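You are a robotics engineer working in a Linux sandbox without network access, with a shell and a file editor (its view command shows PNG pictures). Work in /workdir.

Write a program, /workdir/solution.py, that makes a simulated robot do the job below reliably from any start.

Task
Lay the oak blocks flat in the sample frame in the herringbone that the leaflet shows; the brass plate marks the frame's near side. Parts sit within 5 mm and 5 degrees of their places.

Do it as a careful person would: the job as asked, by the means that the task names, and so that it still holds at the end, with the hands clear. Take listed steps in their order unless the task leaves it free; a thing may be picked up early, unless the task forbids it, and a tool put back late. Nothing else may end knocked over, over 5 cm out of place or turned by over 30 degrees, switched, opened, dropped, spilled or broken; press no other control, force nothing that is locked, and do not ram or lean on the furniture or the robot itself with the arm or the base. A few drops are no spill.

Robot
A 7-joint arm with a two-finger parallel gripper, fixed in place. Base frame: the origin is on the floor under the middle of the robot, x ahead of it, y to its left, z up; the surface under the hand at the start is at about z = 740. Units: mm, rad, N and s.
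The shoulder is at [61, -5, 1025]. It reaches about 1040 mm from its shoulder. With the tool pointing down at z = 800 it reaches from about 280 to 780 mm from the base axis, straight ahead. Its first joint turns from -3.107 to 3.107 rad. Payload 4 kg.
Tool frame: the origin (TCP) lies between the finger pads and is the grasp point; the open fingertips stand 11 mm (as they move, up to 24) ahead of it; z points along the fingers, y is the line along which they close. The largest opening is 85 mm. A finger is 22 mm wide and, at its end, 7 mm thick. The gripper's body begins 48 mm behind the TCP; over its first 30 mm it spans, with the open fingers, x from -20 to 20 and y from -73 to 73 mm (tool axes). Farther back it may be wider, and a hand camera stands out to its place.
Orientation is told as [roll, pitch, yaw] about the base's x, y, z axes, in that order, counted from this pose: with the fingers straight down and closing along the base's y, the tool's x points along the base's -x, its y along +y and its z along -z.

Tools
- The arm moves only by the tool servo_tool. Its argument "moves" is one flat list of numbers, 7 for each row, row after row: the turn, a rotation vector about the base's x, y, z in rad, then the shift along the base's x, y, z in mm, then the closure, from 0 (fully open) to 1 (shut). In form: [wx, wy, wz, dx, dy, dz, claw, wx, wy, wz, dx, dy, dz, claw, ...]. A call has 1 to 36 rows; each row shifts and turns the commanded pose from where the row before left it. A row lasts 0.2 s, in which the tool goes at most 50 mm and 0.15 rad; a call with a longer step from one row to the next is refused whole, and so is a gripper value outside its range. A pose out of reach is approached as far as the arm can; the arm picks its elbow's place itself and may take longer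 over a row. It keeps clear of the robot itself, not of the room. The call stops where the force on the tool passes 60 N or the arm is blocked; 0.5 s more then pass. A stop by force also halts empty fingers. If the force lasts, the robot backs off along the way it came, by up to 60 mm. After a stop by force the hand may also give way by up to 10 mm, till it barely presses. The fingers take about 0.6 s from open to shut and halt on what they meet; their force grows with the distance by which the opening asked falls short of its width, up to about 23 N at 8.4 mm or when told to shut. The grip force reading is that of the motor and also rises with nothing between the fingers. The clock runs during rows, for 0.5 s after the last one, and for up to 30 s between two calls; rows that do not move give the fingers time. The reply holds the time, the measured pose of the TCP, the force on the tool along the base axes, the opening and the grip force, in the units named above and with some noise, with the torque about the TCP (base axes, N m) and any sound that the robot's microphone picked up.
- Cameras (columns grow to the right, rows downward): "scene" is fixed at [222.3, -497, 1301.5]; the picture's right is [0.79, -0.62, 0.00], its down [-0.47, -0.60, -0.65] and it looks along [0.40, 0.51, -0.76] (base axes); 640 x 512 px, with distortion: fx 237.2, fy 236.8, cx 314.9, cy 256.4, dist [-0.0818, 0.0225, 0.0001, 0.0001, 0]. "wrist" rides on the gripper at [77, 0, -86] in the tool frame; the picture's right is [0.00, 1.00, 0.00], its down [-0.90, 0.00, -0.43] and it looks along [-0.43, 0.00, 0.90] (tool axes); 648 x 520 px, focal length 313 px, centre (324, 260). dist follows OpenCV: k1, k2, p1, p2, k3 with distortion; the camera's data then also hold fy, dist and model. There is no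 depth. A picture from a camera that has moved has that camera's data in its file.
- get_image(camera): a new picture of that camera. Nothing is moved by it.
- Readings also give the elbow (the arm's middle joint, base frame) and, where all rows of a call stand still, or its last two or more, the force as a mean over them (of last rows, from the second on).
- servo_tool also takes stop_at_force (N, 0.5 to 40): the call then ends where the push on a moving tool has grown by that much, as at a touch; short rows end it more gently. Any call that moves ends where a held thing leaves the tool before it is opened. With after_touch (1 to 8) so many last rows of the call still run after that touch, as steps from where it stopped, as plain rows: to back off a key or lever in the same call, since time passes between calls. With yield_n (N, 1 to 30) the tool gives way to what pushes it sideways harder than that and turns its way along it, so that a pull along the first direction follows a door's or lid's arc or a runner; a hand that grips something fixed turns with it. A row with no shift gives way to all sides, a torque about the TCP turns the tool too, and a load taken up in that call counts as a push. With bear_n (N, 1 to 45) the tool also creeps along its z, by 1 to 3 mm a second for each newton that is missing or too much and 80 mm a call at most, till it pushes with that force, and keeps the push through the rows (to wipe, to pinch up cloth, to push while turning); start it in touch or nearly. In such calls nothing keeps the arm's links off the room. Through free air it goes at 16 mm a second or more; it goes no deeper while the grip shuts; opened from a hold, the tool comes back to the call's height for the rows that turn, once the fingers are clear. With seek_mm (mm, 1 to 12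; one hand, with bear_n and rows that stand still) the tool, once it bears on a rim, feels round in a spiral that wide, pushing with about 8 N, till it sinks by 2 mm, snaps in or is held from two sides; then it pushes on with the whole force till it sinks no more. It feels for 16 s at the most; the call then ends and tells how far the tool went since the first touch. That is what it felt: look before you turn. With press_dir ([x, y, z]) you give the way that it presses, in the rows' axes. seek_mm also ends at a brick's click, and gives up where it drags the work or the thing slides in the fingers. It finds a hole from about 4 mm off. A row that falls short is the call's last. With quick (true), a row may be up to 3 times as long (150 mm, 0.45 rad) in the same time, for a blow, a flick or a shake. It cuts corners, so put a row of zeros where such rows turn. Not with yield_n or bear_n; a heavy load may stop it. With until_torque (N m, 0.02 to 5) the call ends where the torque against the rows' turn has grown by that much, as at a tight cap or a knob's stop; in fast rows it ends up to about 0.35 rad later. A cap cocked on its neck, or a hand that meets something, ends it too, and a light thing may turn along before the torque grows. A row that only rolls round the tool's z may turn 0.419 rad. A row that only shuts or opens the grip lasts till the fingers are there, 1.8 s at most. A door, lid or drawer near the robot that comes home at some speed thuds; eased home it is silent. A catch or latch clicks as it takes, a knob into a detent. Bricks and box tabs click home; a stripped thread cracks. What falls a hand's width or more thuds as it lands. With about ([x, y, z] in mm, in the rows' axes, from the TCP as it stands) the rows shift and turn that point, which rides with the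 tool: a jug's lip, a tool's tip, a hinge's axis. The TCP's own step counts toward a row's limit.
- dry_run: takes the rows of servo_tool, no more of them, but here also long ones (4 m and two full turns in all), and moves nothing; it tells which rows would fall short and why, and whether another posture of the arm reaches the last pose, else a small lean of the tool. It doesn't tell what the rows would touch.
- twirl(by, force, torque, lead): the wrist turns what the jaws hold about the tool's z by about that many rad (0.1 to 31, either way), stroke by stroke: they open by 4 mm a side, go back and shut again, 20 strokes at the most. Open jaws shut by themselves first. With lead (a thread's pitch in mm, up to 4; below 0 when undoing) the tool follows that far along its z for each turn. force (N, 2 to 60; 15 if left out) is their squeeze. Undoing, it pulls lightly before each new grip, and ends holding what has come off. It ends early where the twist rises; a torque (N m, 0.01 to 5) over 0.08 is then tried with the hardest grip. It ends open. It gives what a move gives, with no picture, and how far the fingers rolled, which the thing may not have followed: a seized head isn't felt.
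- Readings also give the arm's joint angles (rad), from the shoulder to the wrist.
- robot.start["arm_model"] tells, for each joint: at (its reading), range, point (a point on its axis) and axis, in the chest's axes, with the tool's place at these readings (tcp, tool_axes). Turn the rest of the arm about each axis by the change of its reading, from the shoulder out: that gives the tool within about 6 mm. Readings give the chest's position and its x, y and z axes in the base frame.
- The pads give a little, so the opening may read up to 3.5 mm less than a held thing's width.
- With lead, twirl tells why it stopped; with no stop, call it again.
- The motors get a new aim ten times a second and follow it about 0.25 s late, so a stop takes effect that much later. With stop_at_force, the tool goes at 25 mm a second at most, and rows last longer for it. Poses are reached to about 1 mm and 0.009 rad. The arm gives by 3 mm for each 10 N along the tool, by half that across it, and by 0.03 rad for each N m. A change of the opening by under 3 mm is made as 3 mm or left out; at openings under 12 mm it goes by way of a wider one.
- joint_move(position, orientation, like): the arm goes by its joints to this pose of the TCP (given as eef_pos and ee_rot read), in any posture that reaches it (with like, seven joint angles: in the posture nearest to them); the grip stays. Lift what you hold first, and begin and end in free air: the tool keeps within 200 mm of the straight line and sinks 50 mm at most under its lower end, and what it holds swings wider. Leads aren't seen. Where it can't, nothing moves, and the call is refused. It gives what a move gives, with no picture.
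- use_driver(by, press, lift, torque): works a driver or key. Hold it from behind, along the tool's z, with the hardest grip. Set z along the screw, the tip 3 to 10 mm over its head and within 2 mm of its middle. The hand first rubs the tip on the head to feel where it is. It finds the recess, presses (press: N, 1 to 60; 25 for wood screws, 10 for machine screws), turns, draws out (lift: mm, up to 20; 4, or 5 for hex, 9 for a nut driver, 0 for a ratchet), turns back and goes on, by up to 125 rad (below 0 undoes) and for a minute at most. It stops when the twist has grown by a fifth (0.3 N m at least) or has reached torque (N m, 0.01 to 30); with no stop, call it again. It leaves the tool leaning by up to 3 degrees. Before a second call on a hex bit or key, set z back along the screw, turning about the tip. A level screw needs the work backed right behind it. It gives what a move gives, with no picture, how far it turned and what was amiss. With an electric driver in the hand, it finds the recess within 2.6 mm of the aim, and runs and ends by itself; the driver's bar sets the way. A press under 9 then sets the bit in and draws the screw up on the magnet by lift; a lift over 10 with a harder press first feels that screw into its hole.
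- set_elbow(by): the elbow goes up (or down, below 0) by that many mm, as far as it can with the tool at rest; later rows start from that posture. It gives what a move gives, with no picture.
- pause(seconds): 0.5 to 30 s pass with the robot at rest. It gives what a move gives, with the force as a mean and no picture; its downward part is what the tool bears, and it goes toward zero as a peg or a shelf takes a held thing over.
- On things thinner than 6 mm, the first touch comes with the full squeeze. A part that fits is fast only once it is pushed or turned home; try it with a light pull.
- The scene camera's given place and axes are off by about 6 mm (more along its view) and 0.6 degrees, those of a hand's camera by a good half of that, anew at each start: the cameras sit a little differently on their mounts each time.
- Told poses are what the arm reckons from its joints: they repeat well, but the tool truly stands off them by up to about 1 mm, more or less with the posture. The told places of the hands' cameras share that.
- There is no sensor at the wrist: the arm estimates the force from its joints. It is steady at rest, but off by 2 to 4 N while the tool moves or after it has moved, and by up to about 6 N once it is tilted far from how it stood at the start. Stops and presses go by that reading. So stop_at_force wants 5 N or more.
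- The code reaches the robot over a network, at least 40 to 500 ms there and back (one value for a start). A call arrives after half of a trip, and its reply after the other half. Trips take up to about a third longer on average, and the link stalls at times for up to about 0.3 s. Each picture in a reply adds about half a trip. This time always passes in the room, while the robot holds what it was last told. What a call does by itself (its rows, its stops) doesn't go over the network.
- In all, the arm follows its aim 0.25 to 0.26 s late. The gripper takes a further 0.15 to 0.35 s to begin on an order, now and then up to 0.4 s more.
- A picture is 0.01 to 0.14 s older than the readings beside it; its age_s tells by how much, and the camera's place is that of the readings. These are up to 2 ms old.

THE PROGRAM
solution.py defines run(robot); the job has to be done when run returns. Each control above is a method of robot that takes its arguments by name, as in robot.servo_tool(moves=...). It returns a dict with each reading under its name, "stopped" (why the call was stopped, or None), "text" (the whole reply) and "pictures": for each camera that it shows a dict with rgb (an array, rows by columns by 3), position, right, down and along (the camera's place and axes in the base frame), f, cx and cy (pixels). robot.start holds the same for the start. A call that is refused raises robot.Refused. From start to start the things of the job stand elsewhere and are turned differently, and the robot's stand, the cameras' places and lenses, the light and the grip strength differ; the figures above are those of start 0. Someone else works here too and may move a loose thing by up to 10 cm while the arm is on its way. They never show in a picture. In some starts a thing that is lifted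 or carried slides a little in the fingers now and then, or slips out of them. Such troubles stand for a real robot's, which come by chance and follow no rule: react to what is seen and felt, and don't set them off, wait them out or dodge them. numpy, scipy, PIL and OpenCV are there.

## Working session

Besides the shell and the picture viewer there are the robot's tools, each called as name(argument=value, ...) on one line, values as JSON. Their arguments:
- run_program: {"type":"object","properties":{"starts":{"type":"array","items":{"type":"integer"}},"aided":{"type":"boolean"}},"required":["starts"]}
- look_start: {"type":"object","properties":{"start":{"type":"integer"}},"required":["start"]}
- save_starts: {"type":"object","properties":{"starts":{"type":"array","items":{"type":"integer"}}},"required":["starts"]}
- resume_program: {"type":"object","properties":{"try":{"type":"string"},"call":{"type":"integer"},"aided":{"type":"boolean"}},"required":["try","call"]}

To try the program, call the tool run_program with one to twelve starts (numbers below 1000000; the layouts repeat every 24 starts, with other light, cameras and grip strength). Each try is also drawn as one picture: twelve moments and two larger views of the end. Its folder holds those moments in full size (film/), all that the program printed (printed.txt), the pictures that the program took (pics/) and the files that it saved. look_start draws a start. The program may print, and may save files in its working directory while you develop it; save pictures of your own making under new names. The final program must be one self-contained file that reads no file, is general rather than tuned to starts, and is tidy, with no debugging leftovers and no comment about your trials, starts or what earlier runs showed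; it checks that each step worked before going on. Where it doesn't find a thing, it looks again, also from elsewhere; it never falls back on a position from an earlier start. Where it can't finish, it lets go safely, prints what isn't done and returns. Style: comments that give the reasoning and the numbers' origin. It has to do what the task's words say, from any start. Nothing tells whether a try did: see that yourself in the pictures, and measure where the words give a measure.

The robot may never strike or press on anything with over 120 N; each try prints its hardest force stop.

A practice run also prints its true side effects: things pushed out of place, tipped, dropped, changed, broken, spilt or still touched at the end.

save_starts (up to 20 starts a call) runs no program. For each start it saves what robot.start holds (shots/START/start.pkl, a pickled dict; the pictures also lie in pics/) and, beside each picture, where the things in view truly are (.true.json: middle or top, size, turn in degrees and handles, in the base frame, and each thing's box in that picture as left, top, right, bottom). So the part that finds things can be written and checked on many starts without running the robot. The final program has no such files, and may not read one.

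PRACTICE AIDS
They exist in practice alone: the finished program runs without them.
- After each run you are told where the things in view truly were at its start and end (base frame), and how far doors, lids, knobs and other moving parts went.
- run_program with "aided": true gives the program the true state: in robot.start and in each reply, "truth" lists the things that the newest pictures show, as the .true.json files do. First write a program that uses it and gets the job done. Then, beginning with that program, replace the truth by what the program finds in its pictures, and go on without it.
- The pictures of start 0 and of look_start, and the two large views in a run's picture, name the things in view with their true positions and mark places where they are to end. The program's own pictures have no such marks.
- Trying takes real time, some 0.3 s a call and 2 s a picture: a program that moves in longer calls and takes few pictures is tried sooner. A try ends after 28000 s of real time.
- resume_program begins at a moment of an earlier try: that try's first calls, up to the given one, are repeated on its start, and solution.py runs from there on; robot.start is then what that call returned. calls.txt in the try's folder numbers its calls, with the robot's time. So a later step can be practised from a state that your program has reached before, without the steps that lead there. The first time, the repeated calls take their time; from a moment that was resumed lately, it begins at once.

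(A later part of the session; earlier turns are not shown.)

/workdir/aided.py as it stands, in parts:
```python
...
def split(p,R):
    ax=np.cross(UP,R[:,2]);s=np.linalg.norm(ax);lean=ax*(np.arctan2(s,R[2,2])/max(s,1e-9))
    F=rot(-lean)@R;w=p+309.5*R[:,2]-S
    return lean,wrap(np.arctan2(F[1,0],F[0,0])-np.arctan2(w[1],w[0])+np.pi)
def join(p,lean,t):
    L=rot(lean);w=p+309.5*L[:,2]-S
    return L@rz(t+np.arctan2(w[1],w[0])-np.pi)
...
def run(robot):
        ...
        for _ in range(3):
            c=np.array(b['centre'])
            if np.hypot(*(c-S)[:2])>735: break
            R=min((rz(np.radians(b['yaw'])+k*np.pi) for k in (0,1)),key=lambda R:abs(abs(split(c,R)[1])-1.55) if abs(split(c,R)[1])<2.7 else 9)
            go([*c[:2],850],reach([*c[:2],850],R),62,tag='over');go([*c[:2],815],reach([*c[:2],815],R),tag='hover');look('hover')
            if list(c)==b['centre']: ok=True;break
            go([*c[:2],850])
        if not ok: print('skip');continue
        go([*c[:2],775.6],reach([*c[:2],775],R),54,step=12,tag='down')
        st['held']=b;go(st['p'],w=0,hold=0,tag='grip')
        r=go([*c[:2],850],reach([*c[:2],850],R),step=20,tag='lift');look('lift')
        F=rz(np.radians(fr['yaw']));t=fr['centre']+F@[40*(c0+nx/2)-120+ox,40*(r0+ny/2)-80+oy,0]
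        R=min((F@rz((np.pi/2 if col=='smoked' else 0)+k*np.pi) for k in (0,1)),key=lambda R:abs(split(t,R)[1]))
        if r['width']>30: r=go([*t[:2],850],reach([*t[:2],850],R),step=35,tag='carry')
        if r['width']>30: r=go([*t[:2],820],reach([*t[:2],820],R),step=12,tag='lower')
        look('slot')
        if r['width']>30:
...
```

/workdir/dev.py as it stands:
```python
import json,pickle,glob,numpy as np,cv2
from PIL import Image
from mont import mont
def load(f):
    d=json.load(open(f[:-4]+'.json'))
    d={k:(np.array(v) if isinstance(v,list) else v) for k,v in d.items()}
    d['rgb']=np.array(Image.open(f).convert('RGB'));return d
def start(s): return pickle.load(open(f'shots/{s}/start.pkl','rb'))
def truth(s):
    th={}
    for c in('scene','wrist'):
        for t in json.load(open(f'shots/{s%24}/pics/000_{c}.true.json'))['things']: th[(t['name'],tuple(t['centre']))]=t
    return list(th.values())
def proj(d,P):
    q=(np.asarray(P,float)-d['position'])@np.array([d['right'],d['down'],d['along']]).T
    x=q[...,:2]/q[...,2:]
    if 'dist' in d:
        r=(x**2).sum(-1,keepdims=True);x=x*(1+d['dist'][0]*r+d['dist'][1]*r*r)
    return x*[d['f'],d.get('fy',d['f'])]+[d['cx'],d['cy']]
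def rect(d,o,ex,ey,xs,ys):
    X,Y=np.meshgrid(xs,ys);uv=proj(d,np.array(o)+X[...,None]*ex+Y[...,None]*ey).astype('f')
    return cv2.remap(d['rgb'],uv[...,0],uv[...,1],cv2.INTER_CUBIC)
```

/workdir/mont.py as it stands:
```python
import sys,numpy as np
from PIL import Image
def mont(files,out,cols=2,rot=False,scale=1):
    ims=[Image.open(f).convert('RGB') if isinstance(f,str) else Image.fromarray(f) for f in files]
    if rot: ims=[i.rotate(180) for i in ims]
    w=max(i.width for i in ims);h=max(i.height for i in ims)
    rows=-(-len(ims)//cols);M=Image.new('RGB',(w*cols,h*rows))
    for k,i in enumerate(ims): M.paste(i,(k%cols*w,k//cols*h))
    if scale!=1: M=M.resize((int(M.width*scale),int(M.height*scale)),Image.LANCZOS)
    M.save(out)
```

```bash
cd /workdir; cat runs/008_start14/log.txt | sed 's/  */ /g'
```

```text
desc [ -0.3 0.4 825.8] err [ 0.4 0.3 -0.2] [ 2. 0. -4.] [-0.8, -0.5, -1.2] False 
desc [ -0.5 0.2 821.9] err [ 0.2 0.5 -0.1] [ 2. 0. -4.] [-0.8, 0.7, -0.3] False 
desc [ -0.5 -0.3 818.2] err [-0.3 0.5 0.2] [ 2. 0. -4.] [0.5, 0.4, -0.7] False 
desc [ -0.2 0. 814.2] err [0. 0.2 0.2] [ 2. 0. -4.] [-1.6, 0.3, -0.6] False 
desc [ -0.2 0.4 809.8] err [ 0.4 0.2 -0.2] [ 2. 0. -4.] [0.1, -0.2, 0.5] False 
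desc [ -0.5 0.2 806.3] err [0.2 0.5 0.3] [ 2. 0. -4.] [0.2, -0.3, -1.1] False 
desc [ -0.5 0.1 801.8] err [ 0.1 0.5 -0.2] [ 0. 0. -4.] [0.6, -1.8, -1.1] False 
desc [ 50.1 0.2 828.1] err [ 0.2 -0.1 2.1] [ 2. 0. -4.] [-0.3, 1.4, 0.2] False 
desc [ 50.1 0.5 823.6] err [ 0.5 -0.1 1.6] [ 2. 0. -4.] [-0.2, -1.3, -0.6] False 
desc [ 49.7 0.5 820.1] err [0.5 0.3 2.1] [ 2. 0. -4.] [-0.1, -0.2, -0.5] False 
desc [ 49.7 0.6 816.4] err [0.6 0.3 2.4] [ 2. 0. -4.] [-1.2, -0.4, -0.8] False 
desc [ 49.9 0.3 812.2] err [0.3 0.1 2.2] [ 2. 0. -4.] [-0.1, 0.1, 0.2] False 
desc [ 49.9 0.2 808.3] err [0.2 0.1 2.3] [ 2. 0. -4.] [-0.5, 0.2, -1.3] False 
desc [ 49.7 -0.2 804. ] err [-0.2 0.3 2. ] [ 0. 0. -4.] [-0.2, -1.0, -0.2] False 
dx [ 49.7 0. 804.2] err [-0. 0.3 2.2] [ 2. 0. -4.] [-0.2, -0.9, -0.1] False 
dx [ 49.8 -0.1 804.1] err [-0.1 0.5 2.1] [ 2. 0. -4.] [-0.2, -0.9, -0.2] False 
dx [ 49.7 -0.1 804.2] err [-0.1 0.8 2.2] [ 2. 0. -4.] [-0.2, -1.0, -0.2] False 
dx [ 50.8 -0.5 804.2] err [-0.5 -0.1 2.2] [ 2. 0. -4.] [-0.5, -0.2, -0.4] False 
dx [ 50.6 -0.5 804.2] err [-0.5 0.3 2.2] [ 2. 0. -4.] [-0.5, -0.2, -0.4] False 
dx [ 50.6 -0.5 804.2] err [-0.5 0.6 2.2] [ 2. 0. -4.] [-0.4, -0.3, -0.5] False 
dx [ 51.3 0.3 803.9] err [0.3 0.2 1.9] [ 2. 0. -4.] [-1.0, -0.6, -0.6] False 
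dx [ 51.2 0.3 804. ] err [0.3 0.6 2. ] [ 2. 0. -4.] [-0.9, -0.7, -0.7] False 
dy [ 49.7 0.1 803.9] err [0.1 0.3 1.9] [ 2. 0. -4.] [0.0, -1.0, -1.4] False 
dy [ 49.7 0. 803.8] err [-0.3 0.3 1.8] [ 2. 0. -4.] [0.0, -1.0, -1.4] False 
dy [ 49.8 -0. 803.8] err [-0.5 0.2 1.8] [ 2. 0. -4.] [0.0, -1.0, -1.4] False 
dy [ 49.7 0. 803.8] err [-0.8 0.3 1.8] [ 2. 0. -4.] [0.0, -1.0, -1.3] False 
dy [ 49.7 0. 803.8] err [-1. 0.3 1.8] [ 2. 0. -4.] [0.1, -1.0, -1.4] False 
dy [ 49.9 0.9 804. ] err [-0.4 0.1 2. ] [ 2. 0. -4.] [0.7, -0.9, -1.7] False 
dy [ 49.9 1.1 804.1] err [-0.4 0.1 2.1] [ 2. 0. -4.] [0.8, -0.9, -1.7] False 
dy [ 49.9 1. 804.1] err [-0.8 0. 2.1] [ 2. 0. -4.] [0.9, -0.9, -1.6] False 
rest [ 49.9 1.1 804.1] err [-0.7 0. 2.1] [ 2. 0. -4.] [0.7, -0.9, -1.7] False 
rest [ 49.9 1. 804.1] err [-0.8 0. 2.1] [ 2. 0. -4.] [0.7, -0.9, -1.7] False 
rest [ 49.9 1. 804.1] err [-0.8 0. 2.1] [ 2. 0. -4.] [0.7, -0.9, -1.7] False 
wall [ 0.1 61.4 796.7] err [-6.6 -0.5 2.2] [-7. 0. 1.] [-0.2, -0.3, -0.8] True [([496.0, 150.0, 755.0], -87.0)]
wall back [ 0.2 49.8 795.1] err [-0.2 -0.2 0.6] [5. 2. 2.] [0.2, 0.7, -0.7] False [([496.0, 150.0, 755.0], -87.0)]
wall [ -0.6 -60.8 794.5] err [7.2 1. 0. ] [4. 2. 2.] [0.3, -0.4, -0.7] True [([496.0, 150.0, 755.0], -87.0)]
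wall back [ 0.3 -50.4 794.7] err [-0.4 -0.3 0.2] [4. 2. 2.] [-0.6, 0.5, -1.2] False [([496.0, 150.0, 755.0], -87.0)]
wall [100.4 0. 794.6] err [-0.4 7.6 0.1] [ 5. 2. -6.] [0.6, -0.4, -0.8] True [([496.0, 150.0, 755.0], -87.0)]
wall back [ 90.9 0. 794.6] err [ 0.1 -0.9 0.1] [ 2. -3. 3.] [0.1, -1.7, -1.1] False [([496.0, 150.0, 755.0], -87.0)]
wall [-100.6 -0. 794.7] err [ 0.4 -7.4 0.2] [ 0. -10. 2.] [-2.5, -1.1, -1.9] True [([496.0, 150.0, 755.0], -87.0)]
wall back [-90.5 0. 794.7] err [0. 0.5 0.2] [-2. 2. 1.] [0.2, -1.1, 0.0] False [([496.0, 150.0, 755.0], -87.0)]
```

```bash
cd /workdir; sed -e 's/775.6\],reach/765.6],reach/' -e "s/^    data=\[\]/    data=[]\n    import functools,builtins;print=functools.partial(builtins.print,file=open('log.txt','w',buffering=1))/" -e 's/+ox,/,/; s/+oy,/,/' aided.py > solution.py; grep -n "765.6\|40\*" solution.py | cut -c1-150
```

```text
86:        go([*c[:2],765.6],reach([*c[:2],775],R),54,step=12,tag='down')
89:        F=rz(np.radians(fr['yaw']));t=fr['centre']+F@[40*(c0+nx/2)-120,40*(r0+ny/2)-80,0]
```

run_program(starts=[1,16,19], aided=true)

```text
start 1: the program ran to its end; ended at 253 s after 176 calls; force stops 0; side effects: none; picture: runs/009_start1/film.png
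truly, at the start (base frame, mm): sample frame middle [469.0, -53.0, 755.0], turned -38.0 degrees; short smoked oak block middle [459.0, -275.0, 750.0], turned -172.0 degrees; square smoked oak block middle [633.0, -290.0, 750.0], turned 152.0 degrees; long pale oak block middle [572.0, 324.0, 750.0], turned -153.0 degrees; long smoked oak block middle [500.0, 199.0, 750.0], turned 1.0 degrees; long pale oak block middle [670.0, -407.0, 750.0], turned -106.0 degrees; long smoked oak block middle [739.0, -269.0, 750.0], turned 144.0 degrees; long pale oak block middle [695.0, 155.0, 750.0], turned -3.0 degrees; short smoked oak block middle [704.0, 333.0, 750.0], turned -43.0 degrees; short pale oak block middle [470.0, -414.0, 750.0], turned -82.0 degrees; square smoked oak block middle [744.0, -135.0, 750.0], turned 31.0 degrees; square pale oak block middle [704.0, 10.0, 750.0], turned 127.0 degrees
truly, at the end (base frame, mm): sample frame middle [469.0, -53.0, 755.0], turned -38.0 degrees; short smoked oak block middle [548.0, -247.0, 750.0], turned -176.0 degrees; square smoked oak block middle [500.0, -38.0, 768.0], turned -148.0 degrees; long pale oak block middle [525.0, -13.0, 780.0], turned 140.0 degrees; long smoked oak block middle [561.0, -99.0, 768.0], turned 52.0 degrees; long pale oak block middle [411.0, -31.0, 768.0], turned -37.0 degrees; long smoked oak block middle [505.0, -105.0, 768.0], turned -128.0 degrees; long pale oak block middle [460.0, -17.0, 783.0], turned -36.0 degrees; short smoked oak block middle [461.0, -97.0, 768.0], turned 52.0 degrees; short pale oak block middle [371.0, -50.0, 768.0], turned -37.0 degrees; square smoked oak block middle [417.0, -87.0, 772.0], turned 53.0 degrees; square pale oak block middle [511.0, -162.0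, 768.0], turned 141.0 degrees

start 16: the program ran to its end; ended at 241 s after 181 calls; force stops 0; side effects: none; picture: runs/009_start16/film.png
truly, at the start (base frame, mm): sample frame middle [565.0, 59.0, 755.0], turned -89.0 degrees; short smoked oak block middle [417.0, -341.0, 750.0], turned 79.0 degrees; square smoked oak block middle [333.0, -132.0, 750.0], turned -111.0 degrees; long pale oak block middle [396.0, 356.0, 750.0], turned 125.0 degrees; long smoked oak block middle [626.0, 377.0, 750.0], turned -112.0 degrees; long pale oak block middle [637.0, -353.0, 750.0], turned -40.0 degrees; long smoked oak block middle [490.0, -135.0, 750.0], turned -12.0 degrees; long pale oak block middle [576.0, 248.0, 750.0], turned 11.0 degrees; short smoked oak block middle [704.0, 168.0, 750.0], turned 92.0 degrees; short pale oak block middle [401.0, 24.0, 750.0], turned -171.0 degrees; square smoked oak block middle [562.0, -243.0, 750.0], turned 28.0 degrees; square pale oak block middle [633.0, -144.0, 750.0], turned -15.0 degrees
truly, at the end (base frame, mm): sample frame middle [565.0, 59.0, 755.0], turned -89.0 degrees; short smoked oak block middle [602.0, 160.0, 768.0], turned -179.0 degrees; long pale oak block middle [626.0, 42.0, 768.0], turned 92.0 degrees; long smoked oak block middle [547.0, -2.0, 776.0], turned -179.0 degrees; long pale oak block middle [638.0, -353.0, 750.0], turned -40.0 degrees; long smoked oak block middle [587.0, -41.0, 768.0], turned 1.0 degrees; long pale oak block middle [584.0, 80.0, 768.0], turned 91.0 degrees; short smoked oak block middle [526.0, 42.0, 768.0], turned 1.0 degrees; short pale oak block middle [504.0, 136.0, 768.0], turned -89.0 degrees; square smoked oak block middle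 [504.0, 78.0, 782.0], turned 1.0 degrees; square pale oak block middle [507.0, -44.0, 776.0], turned -88.0 degrees; leaflet middle [852.0, 36.0, 873.0], turned -89.0 degrees

start 19: the program ran to its end; ended at 234 s after 177 calls; force stops 0; side effects: none; picture: runs/009_start19/film.png
truly, at the start (base frame, mm): sample frame middle [402.0, 72.0, 755.0], turned 162.0 degrees; short smoked oak block middle [559.0, -150.0, 750.0], turned 119.0 degrees; square smoked oak block middle [344.0, -113.0, 750.0], turned -150.0 degrees; long pale oak block middle [602.0, 446.0, 750.0], turned 18.0 degrees; long smoked oak block middle [522.0, 339.0, 750.0], turned -1.0 degrees; long pale oak block middle [547.0, -248.0, 750.0], turned 15.0 degrees; long smoked oak block middle [658.0, 50.0, 750.0], turned 74.0 degrees; long pale oak block middle [450.0, 267.0, 750.0], turned -169.0 degrees; short smoked oak block middle [442.0, 430.0, 750.0], turned -179.0 degrees; short pale oak block middle [688.0, -141.0, 750.0], turned 178.0 degrees; square smoked oak block middle [636.0, -67.0, 750.0], turned -95.0 degrees; square pale oak block middle [614.0, 162.0, 750.0], turned -14.0 degrees
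truly, at the end (base frame, mm): sample frame middle [402.0, 72.0, 755.0], turned 162.0 degrees; short smoked oak block middle [485.0, 3.0, 768.0], turned -108.0 degrees; square smoked oak block middle [441.0, -3.0, 768.0], turned -108.0 degrees; long pale oak block middle [465.0, 73.0, 768.0], turned -19.0 degrees; long smoked oak block middle [521.0, 338.0, 750.0], turned 5.0 degrees; long pale oak block middle [415.0, 47.0, 768.0], turned -18.0 degrees; long smoked oak block middle [351.0, 109.0, 768.0], turned 72.0 degrees; long pale oak block middle [365.0, 21.0, 768.0], turned 162.0 degrees; short smoked oak block middle [395.0, 116.0, 768.0], turned -108.0 degrees; short pale oak block middle [495.0, 104.0, 768.0], turned 161.0 degrees; square smoked oak block middle [635.0, -68.0, 750.0], turned -91.0 degrees; square pale oak block middle [326.0, 159.0, 768.0], turned -18.0 degrees
```

```bash
cd /workdir; for s in 1 16 19; do echo == $s; grep -E "MOVED (over|hover|down|grip|lift|carry|survey|cal)|frame|left the|skip" runs/009_start$s/log.txt | grep -v '^STOP' | cut -c1-150; awk '/^    (grip|lower)/' runs/009_start$s/log.txt | tr -d '[]' | awk '$1=="grip"{x=$3;z=$5} $1=="lower"{if((x-$3)^2+(z-$5)^2>2.5||$7>1)print}'; done
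```

```text
== 1
  MOVED down 34.1 short smoked oak block [459.0, -275.0, 750.0] -172.0 -> [548.0, -247.0, 750.0] -176.0 0 tcp [457.7, -273.5, 766.4]
    carry 55.1 [ 17.8  56.9 -83. ] -15.2 0 0.0 850.5 stopped in row 12: the held thing left the tool; the commanded pose is []
    lower 134.9   0.1   0.2 -15.  0.1 2 39.5 820.0  
    lower 159.1   0.5   0.3 -14.1 0.1 2 39.5 820.1  
== 16
    lift 158.6 [  -1.2   -0.2 -100.1] -0.0 0 26.5 850.1 stopped in row 6: the held thing left the tool; the commanded pose is  []
== 19
    lift 95.2 [  1.1   1.5 -87.6] 5.9 0 19.2 837.6 stopped in row 5: the held thing left the tool; the commanded pose is  []
    lift 207.3 [ -0.7   0.4 -95.6] 3.6 0 15.2 845.6 stopped in row 5: the held thing left the tool; the commanded pose is  []
    lower 114.0  -0.2   0.3 -17.4 -0.2 0 39.2 819.4  
```

```bash
cd /workdir; cat > solution.py <<'E'
import numpy as np, pickle
from scipy.spatial.transform import Rotation as Rot
np.set_printoptions(suppress=True)
def run(robot):
    log=open('log.txt','w')
    st={'p':np.array(robot.start['eef_pos']),'R':Rot.from_euler('xyz',robot.start['ee_rot'])}
    def go(p,R,c=1,step=45,hold=1,say='',**k):
        d=np.array(p)-st['p']; w=(R*st['R'].inv()).as_rotvec()
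        n=int(max(np.linalg.norm(d)/step,np.linalg.norm(w)/.14))+1
        r=robot.servo_tool(moves=[float(x) for x in (list(w/n)+list(d/n)+[c])*n+[0,0,0,0,0,0,c]*hold],**k)
        st['p']=np.array(p,float);st['R']=R
        q=np.array(r['eef_pos'])
        t=min(r['truth'],key=lambda t:np.linalg.norm(q-t['centre']))
        print(say,r['time'],q,'err',(q-p).round(1),r['contact_force'],(r['stopped'] or '')[:60],t['centre'],t['yaw'],t['tilt'],r['joint angles'][2:],file=log)
        if r['stopped'] or k:
            st['p']=np.array(r['eef_pos']);st['R']=Rot.from_euler('xyz',r['ee_rot'])
        return r
    R=Rot.from_euler('z',-2.8)
    go([566,-266,820],R,.85)
    go([566,-266,790],R,.85,step=2,stop_at_force=6,say='free guarded')
    go([566,-266,790],R,.85,say='again')
    go([566,-266,775],R,.85,step=1,stop_at_force=6,say='touch')
    go(st['p']-[0,0,2],R,.85,say='press')
    go(st['p']+[0,-50,0],R,.85,step=5,say='drag')
    go(st['p']+[0,0,30],R,.85,say='up')
    go(st['p']-[0,0,27],R,.85,say='down')
    go(st['p']+[-50,0,0],R,.85,step=5,bear_n=6,say='bear')
    go(st['p']+[0,0,70],R,.85,say='up')
    R=Rot.from_euler('z',np.radians(108-180))
    go([600,400,870],R)
    R=Rot.from_rotvec(np.array([.494,-.87,0])*.52)*R
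    go([814,428,800],R)
    go([814,428,770],R,step=1,stop_at_force=6,say='touch')
    go(st['p']+[-40,-10,0],R,step=5,bear_n=6,press_dir=[0,0,-1],say='bear')
    go(st['p']+[-30,0,0],R,step=5,say='drag')
    go(st['p']+[0,0,70],R,say='up')
    R=Rot.from_euler('z',-1.52)
    go([496,150,850],R);go([555,153,785],R)
    go([572,154,785],R,step=1,say='push frame');go([555,153,785],R);go([555,153,850],R)
    log.close()
E
```

```text
(no output)
```

run_program(starts=[14], aided=true)

```text
start 14: the program ran to its end; ended at 52 s after 21 calls; force stops 0; side effects: none; picture: runs/010_start14/film.png
truly, at the start (base frame, mm): sample frame middle [496.0, 150.0, 755.0], turned -87.0 degrees; short smoked oak block middle [449.0, -215.0, 750.0], turned -35.0 degrees; square smoked oak block middle [566.0, -266.0, 750.0], turned 19.0 degrees; long pale oak block middle [608.0, 373.0, 750.0], turned -119.0 degrees; long smoked oak block middle [385.0, 407.0, 750.0], turned 17.0 degrees; long pale oak block middle [553.0, -91.0, 750.0], turned 58.0 degrees; long smoked oak block middle [668.0, 22.0, 750.0], turned 112.0 degrees; long pale oak block middle [814.0, 428.0, 750.0], turned 108.0 degrees; short smoked oak block middle [585.0, 532.0, 750.0], turned 49.0 degrees; short pale oak block middle [698.0, -199.0, 750.0], turned -92.0 degrees; square smoked oak block middle [643.0, 208.0, 750.0], turned -153.0 degrees; square pale oak block middle [682.0, 507.0, 750.0], turned -53.0 degrees; leaflet middle [868.0, 89.0, 873.0], turned -84.0 degrees
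truly, at the end (base frame, mm): sample frame middle [496.0, 150.0, 755.0], turned -87.0 degrees; short smoked oak block middle [449.0, -215.0, 750.0], turned -35.0 degrees; square smoked oak block middle [522.0, -316.0, 750.0], turned 18.0 degrees; long pale oak block middle [608.0, 373.0, 750.0], turned -119.0 degrees; long smoked oak block middle [385.0, 407.0, 750.0], turned 17.0 degrees; long pale oak block middle [553.0, -91.0, 750.0], turned 58.0 degrees; long smoked oak block middle [668.0, 22.0, 750.0], turned 112.0 degrees; short smoked oak block middle [585.0, 532.0, 750.0], turned 49.0 degrees; short pale oak block middle [698.0, -199.0, 750.0], turned -92.0 degrees; square smoked oak block middle [643.0, 208.0, 750.0], turned -153.0 degrees; square pale oak block middle [682.0, 507.0, 750.0], turned -53.0 degrees; leaflet middle [868.0, 89.0, 873.0], turned -84.0 degrees
```

```bash
cd /workdir; cat runs/010_start14/log.txt | sed 's/  */ /g; s/\.0\b//g' | cut -c1-170
```

```text
 5 [ 565.8 -266. 818.6] err [-0.2 0. -1.4] [0.2, -0.6, 0.6] [566, -266, 750] 19 0 [-0.077, 1.337, 0.066, 0.965, 0.782]
free guarded 9 [ 565.6 -265.4 789.2] err [-0.4 0.6 -0.8] [-0.1, -2, -0.9] [566, -266, 750] 19 0 [-0.073, 1.361, 0.07, 0.901, 0.78]
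again 10 [ 566.6 -266.9 790.1] err [ 0.6 -0.9 0.1] [-0.7, 0.5, 1.3] [566, -266, 750] 19 0 [-0.07, 1.349, 0.073, 0.913, 0.777]
touch 13.4 [ 565.9 -266.5 784.1] err [-0.1 -0.5 9.1] [-1, 2, -0.4] stopped in row 14: the force on the tool changed by as much [566, -267, 750] 19 0 [-0.07, 1.353, 0.073,
press 14.4 [ 566.1 -266.7 784.1] err [ 0.2 -0.2 2. ] [-1.6, 2.3, 2.1] [567, -267, 750] 19 0 [-0.07, 1.354, 0.073, 0.899, 0.777]
drag 17.4 [ 567.1 -315. 784. ] err [1.2 1.5 1.9] [0, 1, 2.8] [568, -315, 750] 18 0 [-0.073, 1.241, 0.073, 0.962, 0.846]
up 18.4 [ 566.4 -315.9 812.3] err [0.5 0.6 0.2] [-1.6, -2.5, 0.5] [568, -315, 750] 18 0 [-0.075, 1.223, 0.072, 1.018, 0.848]
down 19.5 [ 566. -315.7 784.4] err [ 0.1 0.8 -0.7] [-1.9, -0.2, -0.1] [568, -315, 750] 18 0 [-0.073, 1.243, 0.075, 0.963, 0.845]
bear 22.5 [ 520.2 -316.1 783.8] err [ 4.3 0.4 -1.3] [1.3, -2.1, 5.8] [523, -317, 750] 18 0 [-0.08, 1.424, 0.08, 0.85, 0.881]
up 23.7 [ 516.4 -315.2 849.6] err [-3.8 0.9 -4.2] [0.6, 0.2, -0.6] [522, -316, 750] 18 0 [-0.091, 1.372, 0.075, 1.011, 0.897]
 28.6 [596.9 400. 865.9] err [-3.1 0. -4.1] [0, -0.3, 0.9] [608, 373, 750] -119 0 [-0.419, 0.705, 0.374, 1.415, 1.1]
 31.4 [810.6 428.9 795.8] err [-3.4 0.9 -4.2] [1.7, -0.8, -1.4] [814, 428, 750] 108 0 [-0.38, 0.469, 0.45, 0.866, 1.234]
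touch 35.4 [810.9 428.8 783.4] err [-3.1 0.8 13.4] [-0.7, -2, 0.4] stopped in row 17: the force on the tool changed by as much [815, 428, 750] 108 0 [-0.377, 0.471, 0.45,
bear 38 [773.8 420.1 783.1] err [ 2.9 1.3 -0.3] [1.1, 2.8, 4.1] [783, 421, 750] 95 0 [-0.321, 0.841, 0.485, 0.618, 1.091]
drag 40.2 [744. 418.6 783.4] err [ 0.2 -1.5 0.3] [1.4, -2, 4.6] [754, 420, 750] 99 0 [-0.295, 0.984, 0.494, 0.553, 1.035]
up 41.5 [740.8 418.7 846.8] err [-3. -1.4 -6.3] [0.3, 0, -0.2] [752, 419, 750] 100 0 [-0.339, 0.948, 0.468, 0.684, 1.075]
 44.1 [493. 148.4 844.2] err [-3. -1.6 -5.8] [-1.2, -1.2, -0.3] [496, 150, 755] -87 0 [-0.38, 1.74, 0.295, 0.834, 1.037]
 45.3 [553.5 153.2 781.5] err [-1.5 0.2 -3.5] [-1, -1, 5.6] [496, 150, 755] -87 0 [-0.335, 1.567, 0.34, 0.806, 1.056]
push frame 49.7 [564.9 154.6 781.7] err [-7.1 0.6 -3.3] [-10.5, -0.8, 8] [496, 150, 755] -87 0 [-0.34, 1.511, 0.337, 0.846, 1.073]
 50.7 [555.4 153.5 781.8] err [ 0.4 0.5 -3.2] [3.3, 0.4, 5.8] [496, 150, 755] -87 0 [-0.333, 1.571, 0.344, 0.796, 1.052]
 51.9 [551.3 152.6 844.2] err [-3.7 -0.4 -5.8] [-0.1, -1.7, -1.6] [496, 150, 755] -87 0 [-0.375, 1.529, 0.304, 0.946, 1.084]
```

```bash
mkdir -p /workdir/parts; cd /workdir; cat > parts/p1.py <<'E'
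"""Lay eleven oak blocks in the sample frame in the leaflet's herringbone.

Frame and blocks are boxes of known size, so they are measured by fitting such
boxes to the hand camera's pictures. Each block is taken by its top few
millimetres, measured again in the fingers against the frame, lowered where
there is most play, slid up to its neighbours and let go. What to do next is
always decided from where the blocks were last seen, so one that was moved,
has slipped or has hung up is just found again and dealt with where it lies.

Units are mm, rad and N. The hand's axes are those that ee_rot turns: x away
from the camera, y along the closing fingers, z from the TCP up to the wrist.
"""
import functools
import itertools
from collections import namedtuple

import cv2
import numpy as np
from scipy.spatial.transform import Rotation

# ---------------------------------------------------------------- the parts

BENCH_GUESS = 740.0                  # from the job's text; a touch refines it
CELL = 40.0                          # the pattern's pitch; blocks are 1 mm less
THICK = 20.0                         # of a block
BEVEL = 0.8                          # on a block's edges
FRAME_SIZE = (269.0, 189.0, 29.0)    # outside
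WELL = np.array([120.5, 80.5])       # half the room between the frame's walls
FLOOR = 18.0                         # the frame's floor above the bench
LEAFLET_SIZE = (420.0, 297.0, 8.0)   # A3 on a board
LEAFLET_SLOPE = np.radians(60)

# The leaflet's view from above as 6 x 4 cells, counted from the near left
# corner with the brass plate nearest. `step` is the leaflet's step. Within a
# step the order leaves each block an open side or the low rim beside it as
# long as that is possible. `pack` is the way (x, y) that a block is slid to
# save the little play for later ones; 0 centres one that closes its line.
Slot = namedtuple("Slot", "step shade column row columns rows pack")
PATTERN = (
    Slot(2, "smoked", 0, 2, 1, 2, (-1, 1)),
    Slot(2, "smoked", 1, 3, 1, 1, (-1, 1)),
    Slot(2, "pale", 2, 3, 3, 1, (-1, 1)),
    Slot(2, "smoked", 5, 1, 1, 3, (1, 1)),
    Slot(3, "smoked", 4, 0, 1, 3, (1, 0)),
    Slot(3, "pale", 1, 2, 3, 1, (0, 1)),
    Slot(3, "smoked", 3, 0, 1, 2, (1, 0)),
    Slot(3, "pale", 0, 1, 3, 1, (0, 1)),
    Slot(4, "smoked", 2, 0, 1, 1, (1, 0)),
    Slot(4, "pale", 0, 0, 2, 1, (0, 0)),
    Slot(4, "pale", 5, 0, 1, 1, (0, 0)),
)

# ----------------------------------------------------------------- geometry

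UP = np.array([0.0, 0.0, 1.0])
SIGNS = np.array(list(itertools.product((-1.0, 1.0), repeat=3)))


def turn(vector):
    return Rotation.from_rotvec(vector).as_matrix()


def turn_of(matrix):
    return Rotation.from_matrix(matrix).as_rotvec()


def length(vectors):
    return np.linalg.norm(vectors, axis=-1)


def unit(vectors):
    return vectors / np.maximum(length(vectors), 1e-9)[..., None]


def wrap(angle, period=2 * np.pi):
    return (angle + period / 2) % period - period / 2


def swing(start, end):
    """The shortest rotation vector from one direction to another."""
    axis = np.cross(start, end)
    return unit(axis) * np.arctan2(length(axis), start @ end)


class Pose:
    """A place and three axes (columns) in the base frame."""

    def __init__(self, centre, axes):
        self.centre = np.array(centre, float)
        self.axes = np.array(axes, float)

    def local(self, points):
        return (points - self.centre) @ self.axes

    def world(self, points):
        return self.centre + np.asarray(points, float) @ self.axes.T

    def __matmul__(self, other):
        return Pose(self.world(other.centre), self.axes @ other.axes)

    def inverse(self):
        return Pose(-self.centre @ self.axes, self.axes.T)

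    def shifted(self, shift):
        return Pose(self.centre + shift, self.axes)

    def put(self, pose):
        self.centre, self.axes = pose.centre.copy(), pose.axes.copy()

    def move(self, shift, rotation, pivot):
        matrix = turn(rotation)
        self.centre = pivot + matrix @ (self.centre - pivot) + shift
        self.axes = matrix @ self.axes

    @property
    def yaw(self):
        return np.arctan2(self.axes[1, 0], self.axes[0, 0])

    @property
    def tilt(self):
        return np.arccos(min(1.0, abs(self.axes[2, 2])))


class Box(Pose):
    """A thing or a part of one; `shade` tells what it looks like."""

    def __init__(self, centre, axes, size, shade):
        super().__init__(centre, axes)
        self.size = tuple(size)
        self.half = np.array(size) / 2
        self.shade = shade

    def at(self, pose):
        return Box(pose.centre, pose.axes, self.size, self.shade)

    def part(self, centre, size, shade):
        return Box(self.world(centre), self.axes, size, shade)

    @property
    def kind(self):
        return self.shade, self.size

    @property
    def corners(self):
        return self.world(SIGNS * self.half)

    def distance(self, points):
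        """From the surface; below 0 inside."""
        beyond = np.abs(self.local(points)) - self.half
        return length(np.maximum(beyond, 0)) + np.minimum(beyond.max(-1), 0)

    def hit(self, origins, rays):
        """The multiple of each ray at which it enters the box, else inf."""
        along = rays @ self.axes
        along = np.where(np.abs(along) < 1e-9, 1e-9, along)
        middle, spread = -self.local(origins) / along, self.half / np.abs(along)
        enter, leave = (middle - spread).max(-1), (middle + spread).min(-1)
        return np.where((enter < leave) & (leave > 0), enter, np.inf)


def block_size(cells):
    return cells * CELL - 1, CELL - 1, THICK


def kind_of(slot):
    return slot.shade, block_size(slot.columns * slot.rows)


def name_of(kind):
    shade, size = kind
    return f"{('square', 'short', 'long')[int(size[0] // CELL)]} {shade} block"


def slot_pose(slot):
    """In the frame's axes. Pale grain runs along the frame, smoked across."""
    return Pose([CELL * (slot.column + slot.columns / 2 - 3),
                 CELL * (slot.row + slot.rows / 2 - 2),
                 FLOOR + THICK / 2 - FRAME_SIZE[2] / 2],
                turn(UP * (np.pi / 2 if slot.shade == "smoked" else 0)))


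def frame_parts(frame):
    """The floor and the four walls."""
    long, wide, high = FRAME_SIZE
    wall = long / 2 - WELL[0]
    parts = [frame.part([0, 0, (FLOOR - high) / 2], (long, wide, FLOOR), "frame")]
    for side in (-1, 1):
        x, y = side * (WELL + wall / 2)
        parts.append(frame.part([x, 0, 0], (wall, wide, high), "frame"))
        parts.append(frame.part([0, y, 0], (long, wall, high), "frame"))
    return parts


def brass_plate(frame):
    """It is folded over the middle of the near wall, 1 mm proud of it."""
    return frame.part([0, -89.5, 9.5], (80.0, 12.0, 12.0), "brass")


def height_under(points, things, bench):
    """The top of whatever lies at the points' x and y."""
    sky = bench + 500
    origins = np.array(points, float)
    origins[..., 2] = sky
    height = np.full(origins.shape[:-1], bench)
    for thing in things:
        height = np.maximum(height, sky - thing.hit(origins, -UP))
    return height


@functools.lru_cache(maxsize=None)
def edge_points(size, pitch):
    """Points along a box's edges, with the edge's way and its faces' normals."""
    half, axes, rows = np.array(size) / 2, np.eye(3), []
    for k, s, t in itertools.product(range(3), (-1, 1), (-1, 1)):
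        first, second = s * axes[k - 1], t * axes[k - 2]
        count = max(2, round(size[k] / pitch))
        for share in (np.arange(count) + 0.5) / count * 2 - 1:
            point = (first + second) * half + axes[k] * share * (half[k] - 1.5)
            rows.append((point, axes[k], first, second))
    return tuple(np.array(column) for column in zip(*rows))


@functools.lru_cache(maxsize=None)
def face_points(size, pitch):
    """Points over a box's faces, with their normals and the area of each."""
    half, axes, rows = np.array(size) / 2, np.eye(3), []
    counts = [max(2, round(side / pitch)) for side in size]
    ticks = [((np.arange(n) + 0.5) / n * 2 - 1) * h for n, h in zip(counts, half)]
    for k, s in itertools.product(range(3), (-1, 1)):
        area = size[k - 1] * size[k - 2] / counts[k - 1] / counts[k - 2]
        for a, b in itertools.product(ticks[k - 1], ticks[k - 2]):
            point = s * half[k] * axes[k] + a * axes[k - 1] + b * axes[k - 2]
            rows.append((point, s * axes[k], area))
    return tuple(np.array(column) for column in zip(*rows))


E
cat > parts/p2.py <<'E'
# ----------------------------------------------------------------- pictures

def ramp(value, low, high):
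    """0 at `low`, 1 at `high`, straight between."""
    return np.clip((value - low) / (high - low), 0, 1)


def tones(rgb):
    """Log brightness, log red over green and log green over blue.

    The two ratios hardly change with shadow; 6 grey levels calm dark noise.
    """
    log = np.log(np.maximum(rgb, 0) + 6)
    return log.mean(-1), log[..., 0] - log[..., 1], log[..., 1] - log[..., 2]


def sample(image, pixels):
    """Bilinear values at an (n, m, 2) array of pixels."""
    pixels = pixels.astype(np.float32)
    return cv2.remap(image, pixels[..., 0], pixels[..., 1], cv2.INTER_LINEAR,
                     borderMode=cv2.BORDER_REPLICATE)


class Rig:
    """What is learnt about the set-up: bench, camera mount and colour cast."""

    def __init__(self):
        self.bench = BENCH_GUESS
        self.mount = Pose(np.zeros(3), np.eye(3))
        self.gains = np.ones(3, np.float32)

    def balance(self, pictures):
        """Make the bench, the commonest nearly grey surface, exactly grey."""
        rgb = np.vstack([p["rgb"][::4, ::4].reshape(-1, 3) for p in pictures]).astype(float)
        _, red, yellow = tones(rgb)
        rgb = rgb[(np.hypot(red, yellow) < 0.25) & (rgb.mean(1) > 70)]
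        self.gains = (1 / np.median(rgb / rgb.mean(1, keepdims=True), 0)).astype(np.float32)


class Camera:
    """The geometry of one picture."""

    def __init__(self, picture, mount=None):
        self.told = Pose(picture["position"],
                         np.column_stack([picture[k] for k in ("right", "down", "along")]))
        self.mount = mount
        self.focal = np.array([picture["f"], picture.get("fy", picture["f"])])
        self.middle = np.array([picture["cx"], picture["cy"]])
        self.radial = picture.get("dist")
        self.rgb = picture["rgb"].astype(np.float32)
        self.shape = self.rgb.shape[:2]

    @property
    def eye(self):
        return self.told @ self.mount if self.mount else self.told

    def project(self, points):
        seen = self.eye.local(points)
        flat = seen[..., :2] / np.maximum(seen[..., 2:], 1)
        if self.radial is not None:
            square = np.minimum((flat ** 2).sum(-1, keepdims=True), 9)
            flat = flat * (1 + self.radial[0] * square + self.radial[1] * square ** 2)
        return flat * self.focal + self.middle

    def rays(self, pixels):
        """One unit deep; for the hand camera, whose lens does not distort."""
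        flat = (pixels - self.middle) / self.focal
        return np.concatenate([flat, np.ones_like(flat[..., :1])], -1) @ self.eye.axes.T

    def on_level(self, pixels, height):
        rays, eye = self.rays(pixels), self.eye.centre
        return eye + rays * (height - eye[2]) / np.minimum(rays[..., 2:], -1e-3)

    def index(self, pixels):
        """Row and column; what lies outside lands on the picture's border."""
        return (np.clip(pixels[..., 1] + 0.5, 0, self.shape[0] - 1).astype(int),
                np.clip(pixels[..., 0] + 0.5, 0, self.shape[1] - 1).astype(int))

    def cover(self, boxes, margin=0):
        """The pixels that the boxes cover, widened by `margin` pixels."""
        mask = np.zeros(self.shape, np.uint8)
        for box in boxes:
            points = np.vstack([box.corners, box.world(edge_points(box.size, 30)[0])])
            points = points[self.eye.local(points)[:, 2] > 10]
            if len(points) > 2:
                pixels = self.project(points).round().astype(np.int32)
                cv2.fillConvexPoly(mask, cv2.convexHull(pixels), 1)
        return cv2.dilate(mask, np.ones((2 * margin + 1,) * 2, np.uint8)) > 0


class View(Camera):
    """A picture of the hand camera, with its pixels sorted by material."""

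    def __init__(self, picture, rig, hand, opening):
        super().__init__(picture, rig.mount)
        self.rgb *= rig.gains
        self.clear = ~self.cover([part.at(hand @ part) for part in gripper_parts(opening)], 8)
        self.clear[:3] = self.clear[-3:] = self.clear[:, :3] = self.clear[:, -3:] = False
        light, red, yellow = tones(cv2.GaussianBlur(self.rgb, (0, 0), 1.0))
        # Exposure follows the subject, so brightness is taken against the bench.
        grey = self.clear & (np.hypot(red, yellow) < 0.06) & (light > np.log(70))
        light -= np.median(light[grey]) if grey.sum() > 2000 else np.log(140)
        # Typical (light, red, yellow): pale oak (0.1, 0.19, 0.33), smoked oak
        # (-0.4, 0.36, 0.36), frame (-0.6, 0.18, 0.16), brass (-0.2, 0.24, 0.9).
        brass = ramp(yellow - red, 0.3, 0.42)
        smoked = ramp(red, 0.23, 0.29) * ramp(yellow - red, 0.16, 0.1)
        pale = (ramp(yellow, 0.12, 0.22) * ramp(red, 0.05, 0.11) * (1 - smoked) * (1 - brass)
                * ramp(yellow - red + 0.15 * light, -0.02, 0.04))
        wood = ramp(red + 0.08 * np.clip(-light, 0, 0.8), 0.06, 0.11)
        self.share = {"pale": pale, "smoked": smoked, "brass": brass, "wood": wood,
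                      "frame": wood * ramp(light, -0.15, -0.3) * (1 - smoked) * (1 - pale)}


# --------------------------------------------------- fitting boxes to edges

Edges = namedtuple("Edges", "points slopes misses weights")


def visible_edges(view, box, others):
    """Edge points in plain sight, their pixels, outward normals and weights."""
    is_block = box.shade in ("pale", "smoked")
    points, ways, first, second = edge_points(box.size, 2.5 if is_block else 4)
    eye = view.eye.centre
    sight = box.local(eye) - points
    facing = np.array([(unit(sight) * normal).sum(1) for normal in (first, second)])
    outline = (facing > 0).sum(0) == 1
    # An edge between two seen faces counts on blocks only, only round the
    # bright top, and only where the side shows 4 pixels wide or more.
    top = box.axes[2]
    crease = (is_block & (np.maximum(first @ top, second @ top) > 0.7)
              & (facing.min(0) * THICK * view.focal[0] / length(sight) > 4))
    side = np.where((first @ top < second @ top)[:, None], first - second, second - first)
    out = unit(np.cross(ways, sight))
    out *= np.sign((out * np.where(outline[:, None], first + second, side)).sum(1))[:, None]
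    if is_block:
        cut = np.minimum(np.abs((first * out).sum(1)), np.abs((second * out).sum(1)))
        points = points - BEVEL * np.where(outline[:, None], out * cut[:, None],
                                           (first + second) / 2)
    # Creases are rounded and lower edges lie in shadow: both count less.
    weights = np.where(outline & ((first + second) @ top > -0.5), 1.0, 0.3)
    points, ways, out = box.world(points), ways @ box.axes.T, out @ box.axes.T
    pixels = view.project(points)
    keep = (outline | crease) & view.clear[view.index(pixels)]
    for other in others:
        if other is not box and keep.any():
            keep &= other.hit(eye, points - eye) > 1 - 2 / length(sight)
    normals = unit(view.project(points + ways) - pixels)[:, ::-1] * (1, -1)
    normals *= np.sign((normals * (view.project(points + out) - pixels)).sum(1))[:, None]
    return points[keep], pixels[keep], normals[keep], weights[keep]


def find_edges(view, box, others, reach):
    """Look up to `reach` mm across each expected edge for the real one.

    Gives the points, how many pixels each moves per mm of shift, by how many
    pixels each misses, and weights that are 0 where no edge was found.
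    """
    points, pixels, normals, weights = visible_edges(view, box, others)
    if not len(points):
        return Edges(points, points, weights, weights)
    slopes = np.column_stack([((view.project(points + axis * 0.1) - pixels) * normals).sum(1)
                              for axis in np.eye(3)]) / 0.1
    span = np.maximum(reach * length(slopes), 2.0)[:, None]
    steps = np.arange(-np.ceil(span.max()) - 3, np.ceil(span.max()) + 3.1, 0.5)
    line = pixels[:, None] + steps[:, None] * normals[:, None]
    along = (normals[:, ::-1] * (1, -1))[:, None]
    rgb = np.mean([sample(view.rgb, line + k * along) for k in range(-2, 3)], 0)
    rgb = cv2.GaussianBlur(rgb, (7, 1), 1.2)
    change = np.gradient(rgb, 0.5, axis=1)
    # Changes of hue count more than those of brightness, which shadows make.
    bright = change.mean(-1)
    strength = np.sqrt(bright ** 2 + 3 * ((change - bright[..., None]) ** 2).sum(-1))
    inner, outer = tones(np.roll(rgb, 3, 1)), tones(np.roll(rgb, -3, 1))
    darker, greyer, bluer = (a - b for a, b in zip(inner, outer))
    # Going outward, the material's own colour has to end at its edge.
    sense = {"pale": np.maximum(darker / 0.15, bluer / 0.1),
             "smoked": np.maximum(darker / 0.15, greyer / 0.07),
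             "brass": bluer / 0.2,
             "frame": np.maximum(-darker / 0.4, greyer / 0.05) * (outer[1] < 0.08)}[box.shade]
    own = np.roll(sample(view.share["wood" if box.shade == "frame" else box.shade], line), 5, 1)
    peak = (strength >= np.roll(strength, 1, 1)) & (strength > np.roll(strength, -1, 1))
    merit = (np.sqrt(strength) * ramp(sense, 0.2, 1) * (0.4 + 0.6 * own) * peak
             * (np.abs(steps) <= span) * np.exp(-0.7 * (steps / span) ** 2))
    rows, best = np.arange(len(points)), np.clip(merit.argmax(1), 1, len(steps) - 2)
    before, top, after = (strength[rows, best + k] for k in (-1, 0, 1))
    fraction = np.clip((after - before) / np.maximum(2 * (2 * top - before - after), 1e-6), -1, 1)
    return Edges(points, slopes, steps[best] + 0.5 * fraction,
                 weights * ramp(merit[rows, best], 0.7, 2.2))


def trust(edges, reach):
    """Least-squares weights that fade out for stray edges (Cauchy's).

    Errors run along an edge, so a point counts as good to a pixel only.
    """
    scale = np.maximum(0.35 * reach * length(edges.slopes), 0.6)
    return edges.weights / (1 + (edges.misses / scale) ** 2)


def levers(edges, pivot, axes):
    """Pixels per shift along, and per turn about, the given axes."""
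    return np.hstack([edges.slopes @ axes, np.cross(edges.points - pivot, edges.slopes) @ axes])


def fit(views, boxes, others, doubt, reaches=(5, 3, 2, 1.2, 1.2), axes=np.eye(3)):
    """Move the boxes, as one body, onto the edges in the views.

    `doubt` is how far their pose may be off: three shifts and three turns.
    """
    doubt, total = np.array(doubt, float), np.zeros(6)
    for reach in reaches:
        pivot = boxes[0].centre
        normal, right = np.eye(6), -total
        for view, box in itertools.product(views, boxes):
            edges = find_edges(view, box, others, reach)
            rows = levers(edges, pivot, axes) * doubt
            weighted = rows.T * trust(edges, reach)
            normal, right = normal + weighted @ rows, right + weighted @ edges.misses
        step = np.linalg.solve(normal, right)
        total = total + step
        for box in boxes:
            box.move(axes @ (step * doubt)[:3], axes @ (step * doubt)[3:], pivot)


def edge_support(views, boxes, others):
    """The share of the expected edges that show within a millimetre or so."""
    found = expected = 0.0
    for view, box in itertools.product(views, boxes):
        edges = find_edges(view, box, others, 1.5)
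        weights = visible_edges(view, box, others)[3]
        near = np.abs(edges.misses) < np.maximum(1.3, 0.9 * length(edges.slopes))
        found += weights[near & (edges.weights > 0.2 * weights)].sum()
        expected += weights.sum()
    return found / max(expected, 8)


def calibrate(rig, views, frame, blocks):
    """Find the camera's true seat, so that all views agree on all things.

    Unknown are the seat (off by some 3 mm and 0.006 rad), each thing's place
    on the bench and the arm's own error (under 1 mm) at each view.
    """
    bodies = [[frame, brass_plate(frame)]] + [[block] for block in blocks]
    doubt = np.array([4] * 3 + [0.01] * 3 + [10, 10, 0.2] * len(bodies) + [0.15] * 3 * len(views))
    total = np.zeros(len(doubt))
    for reach in (7, 5, 3, 2, 1.2, 1.2):
        normal, right = np.eye(len(doubt)), -total
        for (v, view), (b, body) in itertools.product(enumerate(views), enumerate(bodies)):
            for box in body:
                edges = find_edges(view, box, blocks + [frame] * (b > 0), reach)
                rows = np.zeros((len(edges.points), len(doubt) // 3, 3))
                rows[:, :2] = -levers(edges, view.eye.centre, view.eye.axes).reshape(-1, 2, 3)
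                rows[:, 2 + b] = levers(edges, body[0].centre, np.eye(3))[:, (0, 1, 5)]
                rows[:, 2 + len(bodies) + v] = -edges.slopes
                rows = rows.reshape(-1, len(doubt)) * doubt
                weighted = rows.T * trust(edges, reach)
                normal, right = normal + weighted @ rows, right + weighted @ edges.misses
        step = np.linalg.solve(normal, right)
        total = total + step
        step = (step * doubt).reshape(-1, 3)
        rig.mount.put(rig.mount @ Pose(step[0], turn(step[1])))
        for body, (x, y, angle) in zip(bodies, step[2:]):
            pivot = body[0].centre
            for box in body:
                box.move([x, y, 0], UP * angle, pivot)
        for view, shift in zip(views, step[2 + len(bodies):]):
            view.told = view.told.shifted(shift)


E
cat > parts/p3.py <<'E'
# ----------------------------------------------------------- finding things

def evolve(score, population, spread, rng, rounds=8, keep=30, brood=600):
    """Random search: breed from the best, with steps that shrink to a tenth."""
    merit = score(population)
    for scale in np.geomspace(1, 0.1, rounds):
        best = np.argsort(-merit)[:keep]
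        young = population[rng.choice(best, brood)]
        young = young + (rng.normal(size=young.shape) * spread * scale
                         * (rng.random(young.shape) < 0.7))
        population = np.vstack([population[best], young])
        merit = np.concatenate([merit[best], score(young)])
    return population[merit.argmax()], merit.max()


def spread_out(places, points):
    """The points as they lie for each (x, y, yaw) of `places`."""
    moved = points @ turn(places[:, 2:] * UP).transpose(0, 2, 1)
    return moved + (places * (1, 1, 0))[:, None]


def grid(*ticks):
    return np.stack(np.meshgrid(*ticks, indexing="ij"), -1).reshape(-1, len(ticks))


def find_leaflet(scene, views, bench, rng):
    """The leaflet's board, which the hand must miss and whose prints are no blocks.

    It is known by its six drawings on white: roughly in the scene camera,
    which sees all of it, then more exactly in the hand camera's views.
    """
    sheet = grid(np.arange(-203, 204, 14.5), np.arange(-21, 260, 14.0))
    shade = np.where(sheet[:, 1] < 0, 0.55, 1.0)
    # Each drawing's middle, size and brightness, from the sheet's lower middle.
    for x, y, wide, high, value in (
            (-138, 189, 108, 68, 0.2), (0, 192, 110, 72, 0.55), (135, 192, 110, 72, 0.5),
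            (-138, 52, 110, 72, 0.65), (0, 75, 110, 70, 0.35), (135, 63, 122, 86, 0.35)):
        shade[(np.abs(sheet - (x, y)) < (wide / 2, high / 2)).all(1)] = value
    cos, sin = np.cos(LEAFLET_SLOPE), np.sin(LEAFLET_SLOPE)
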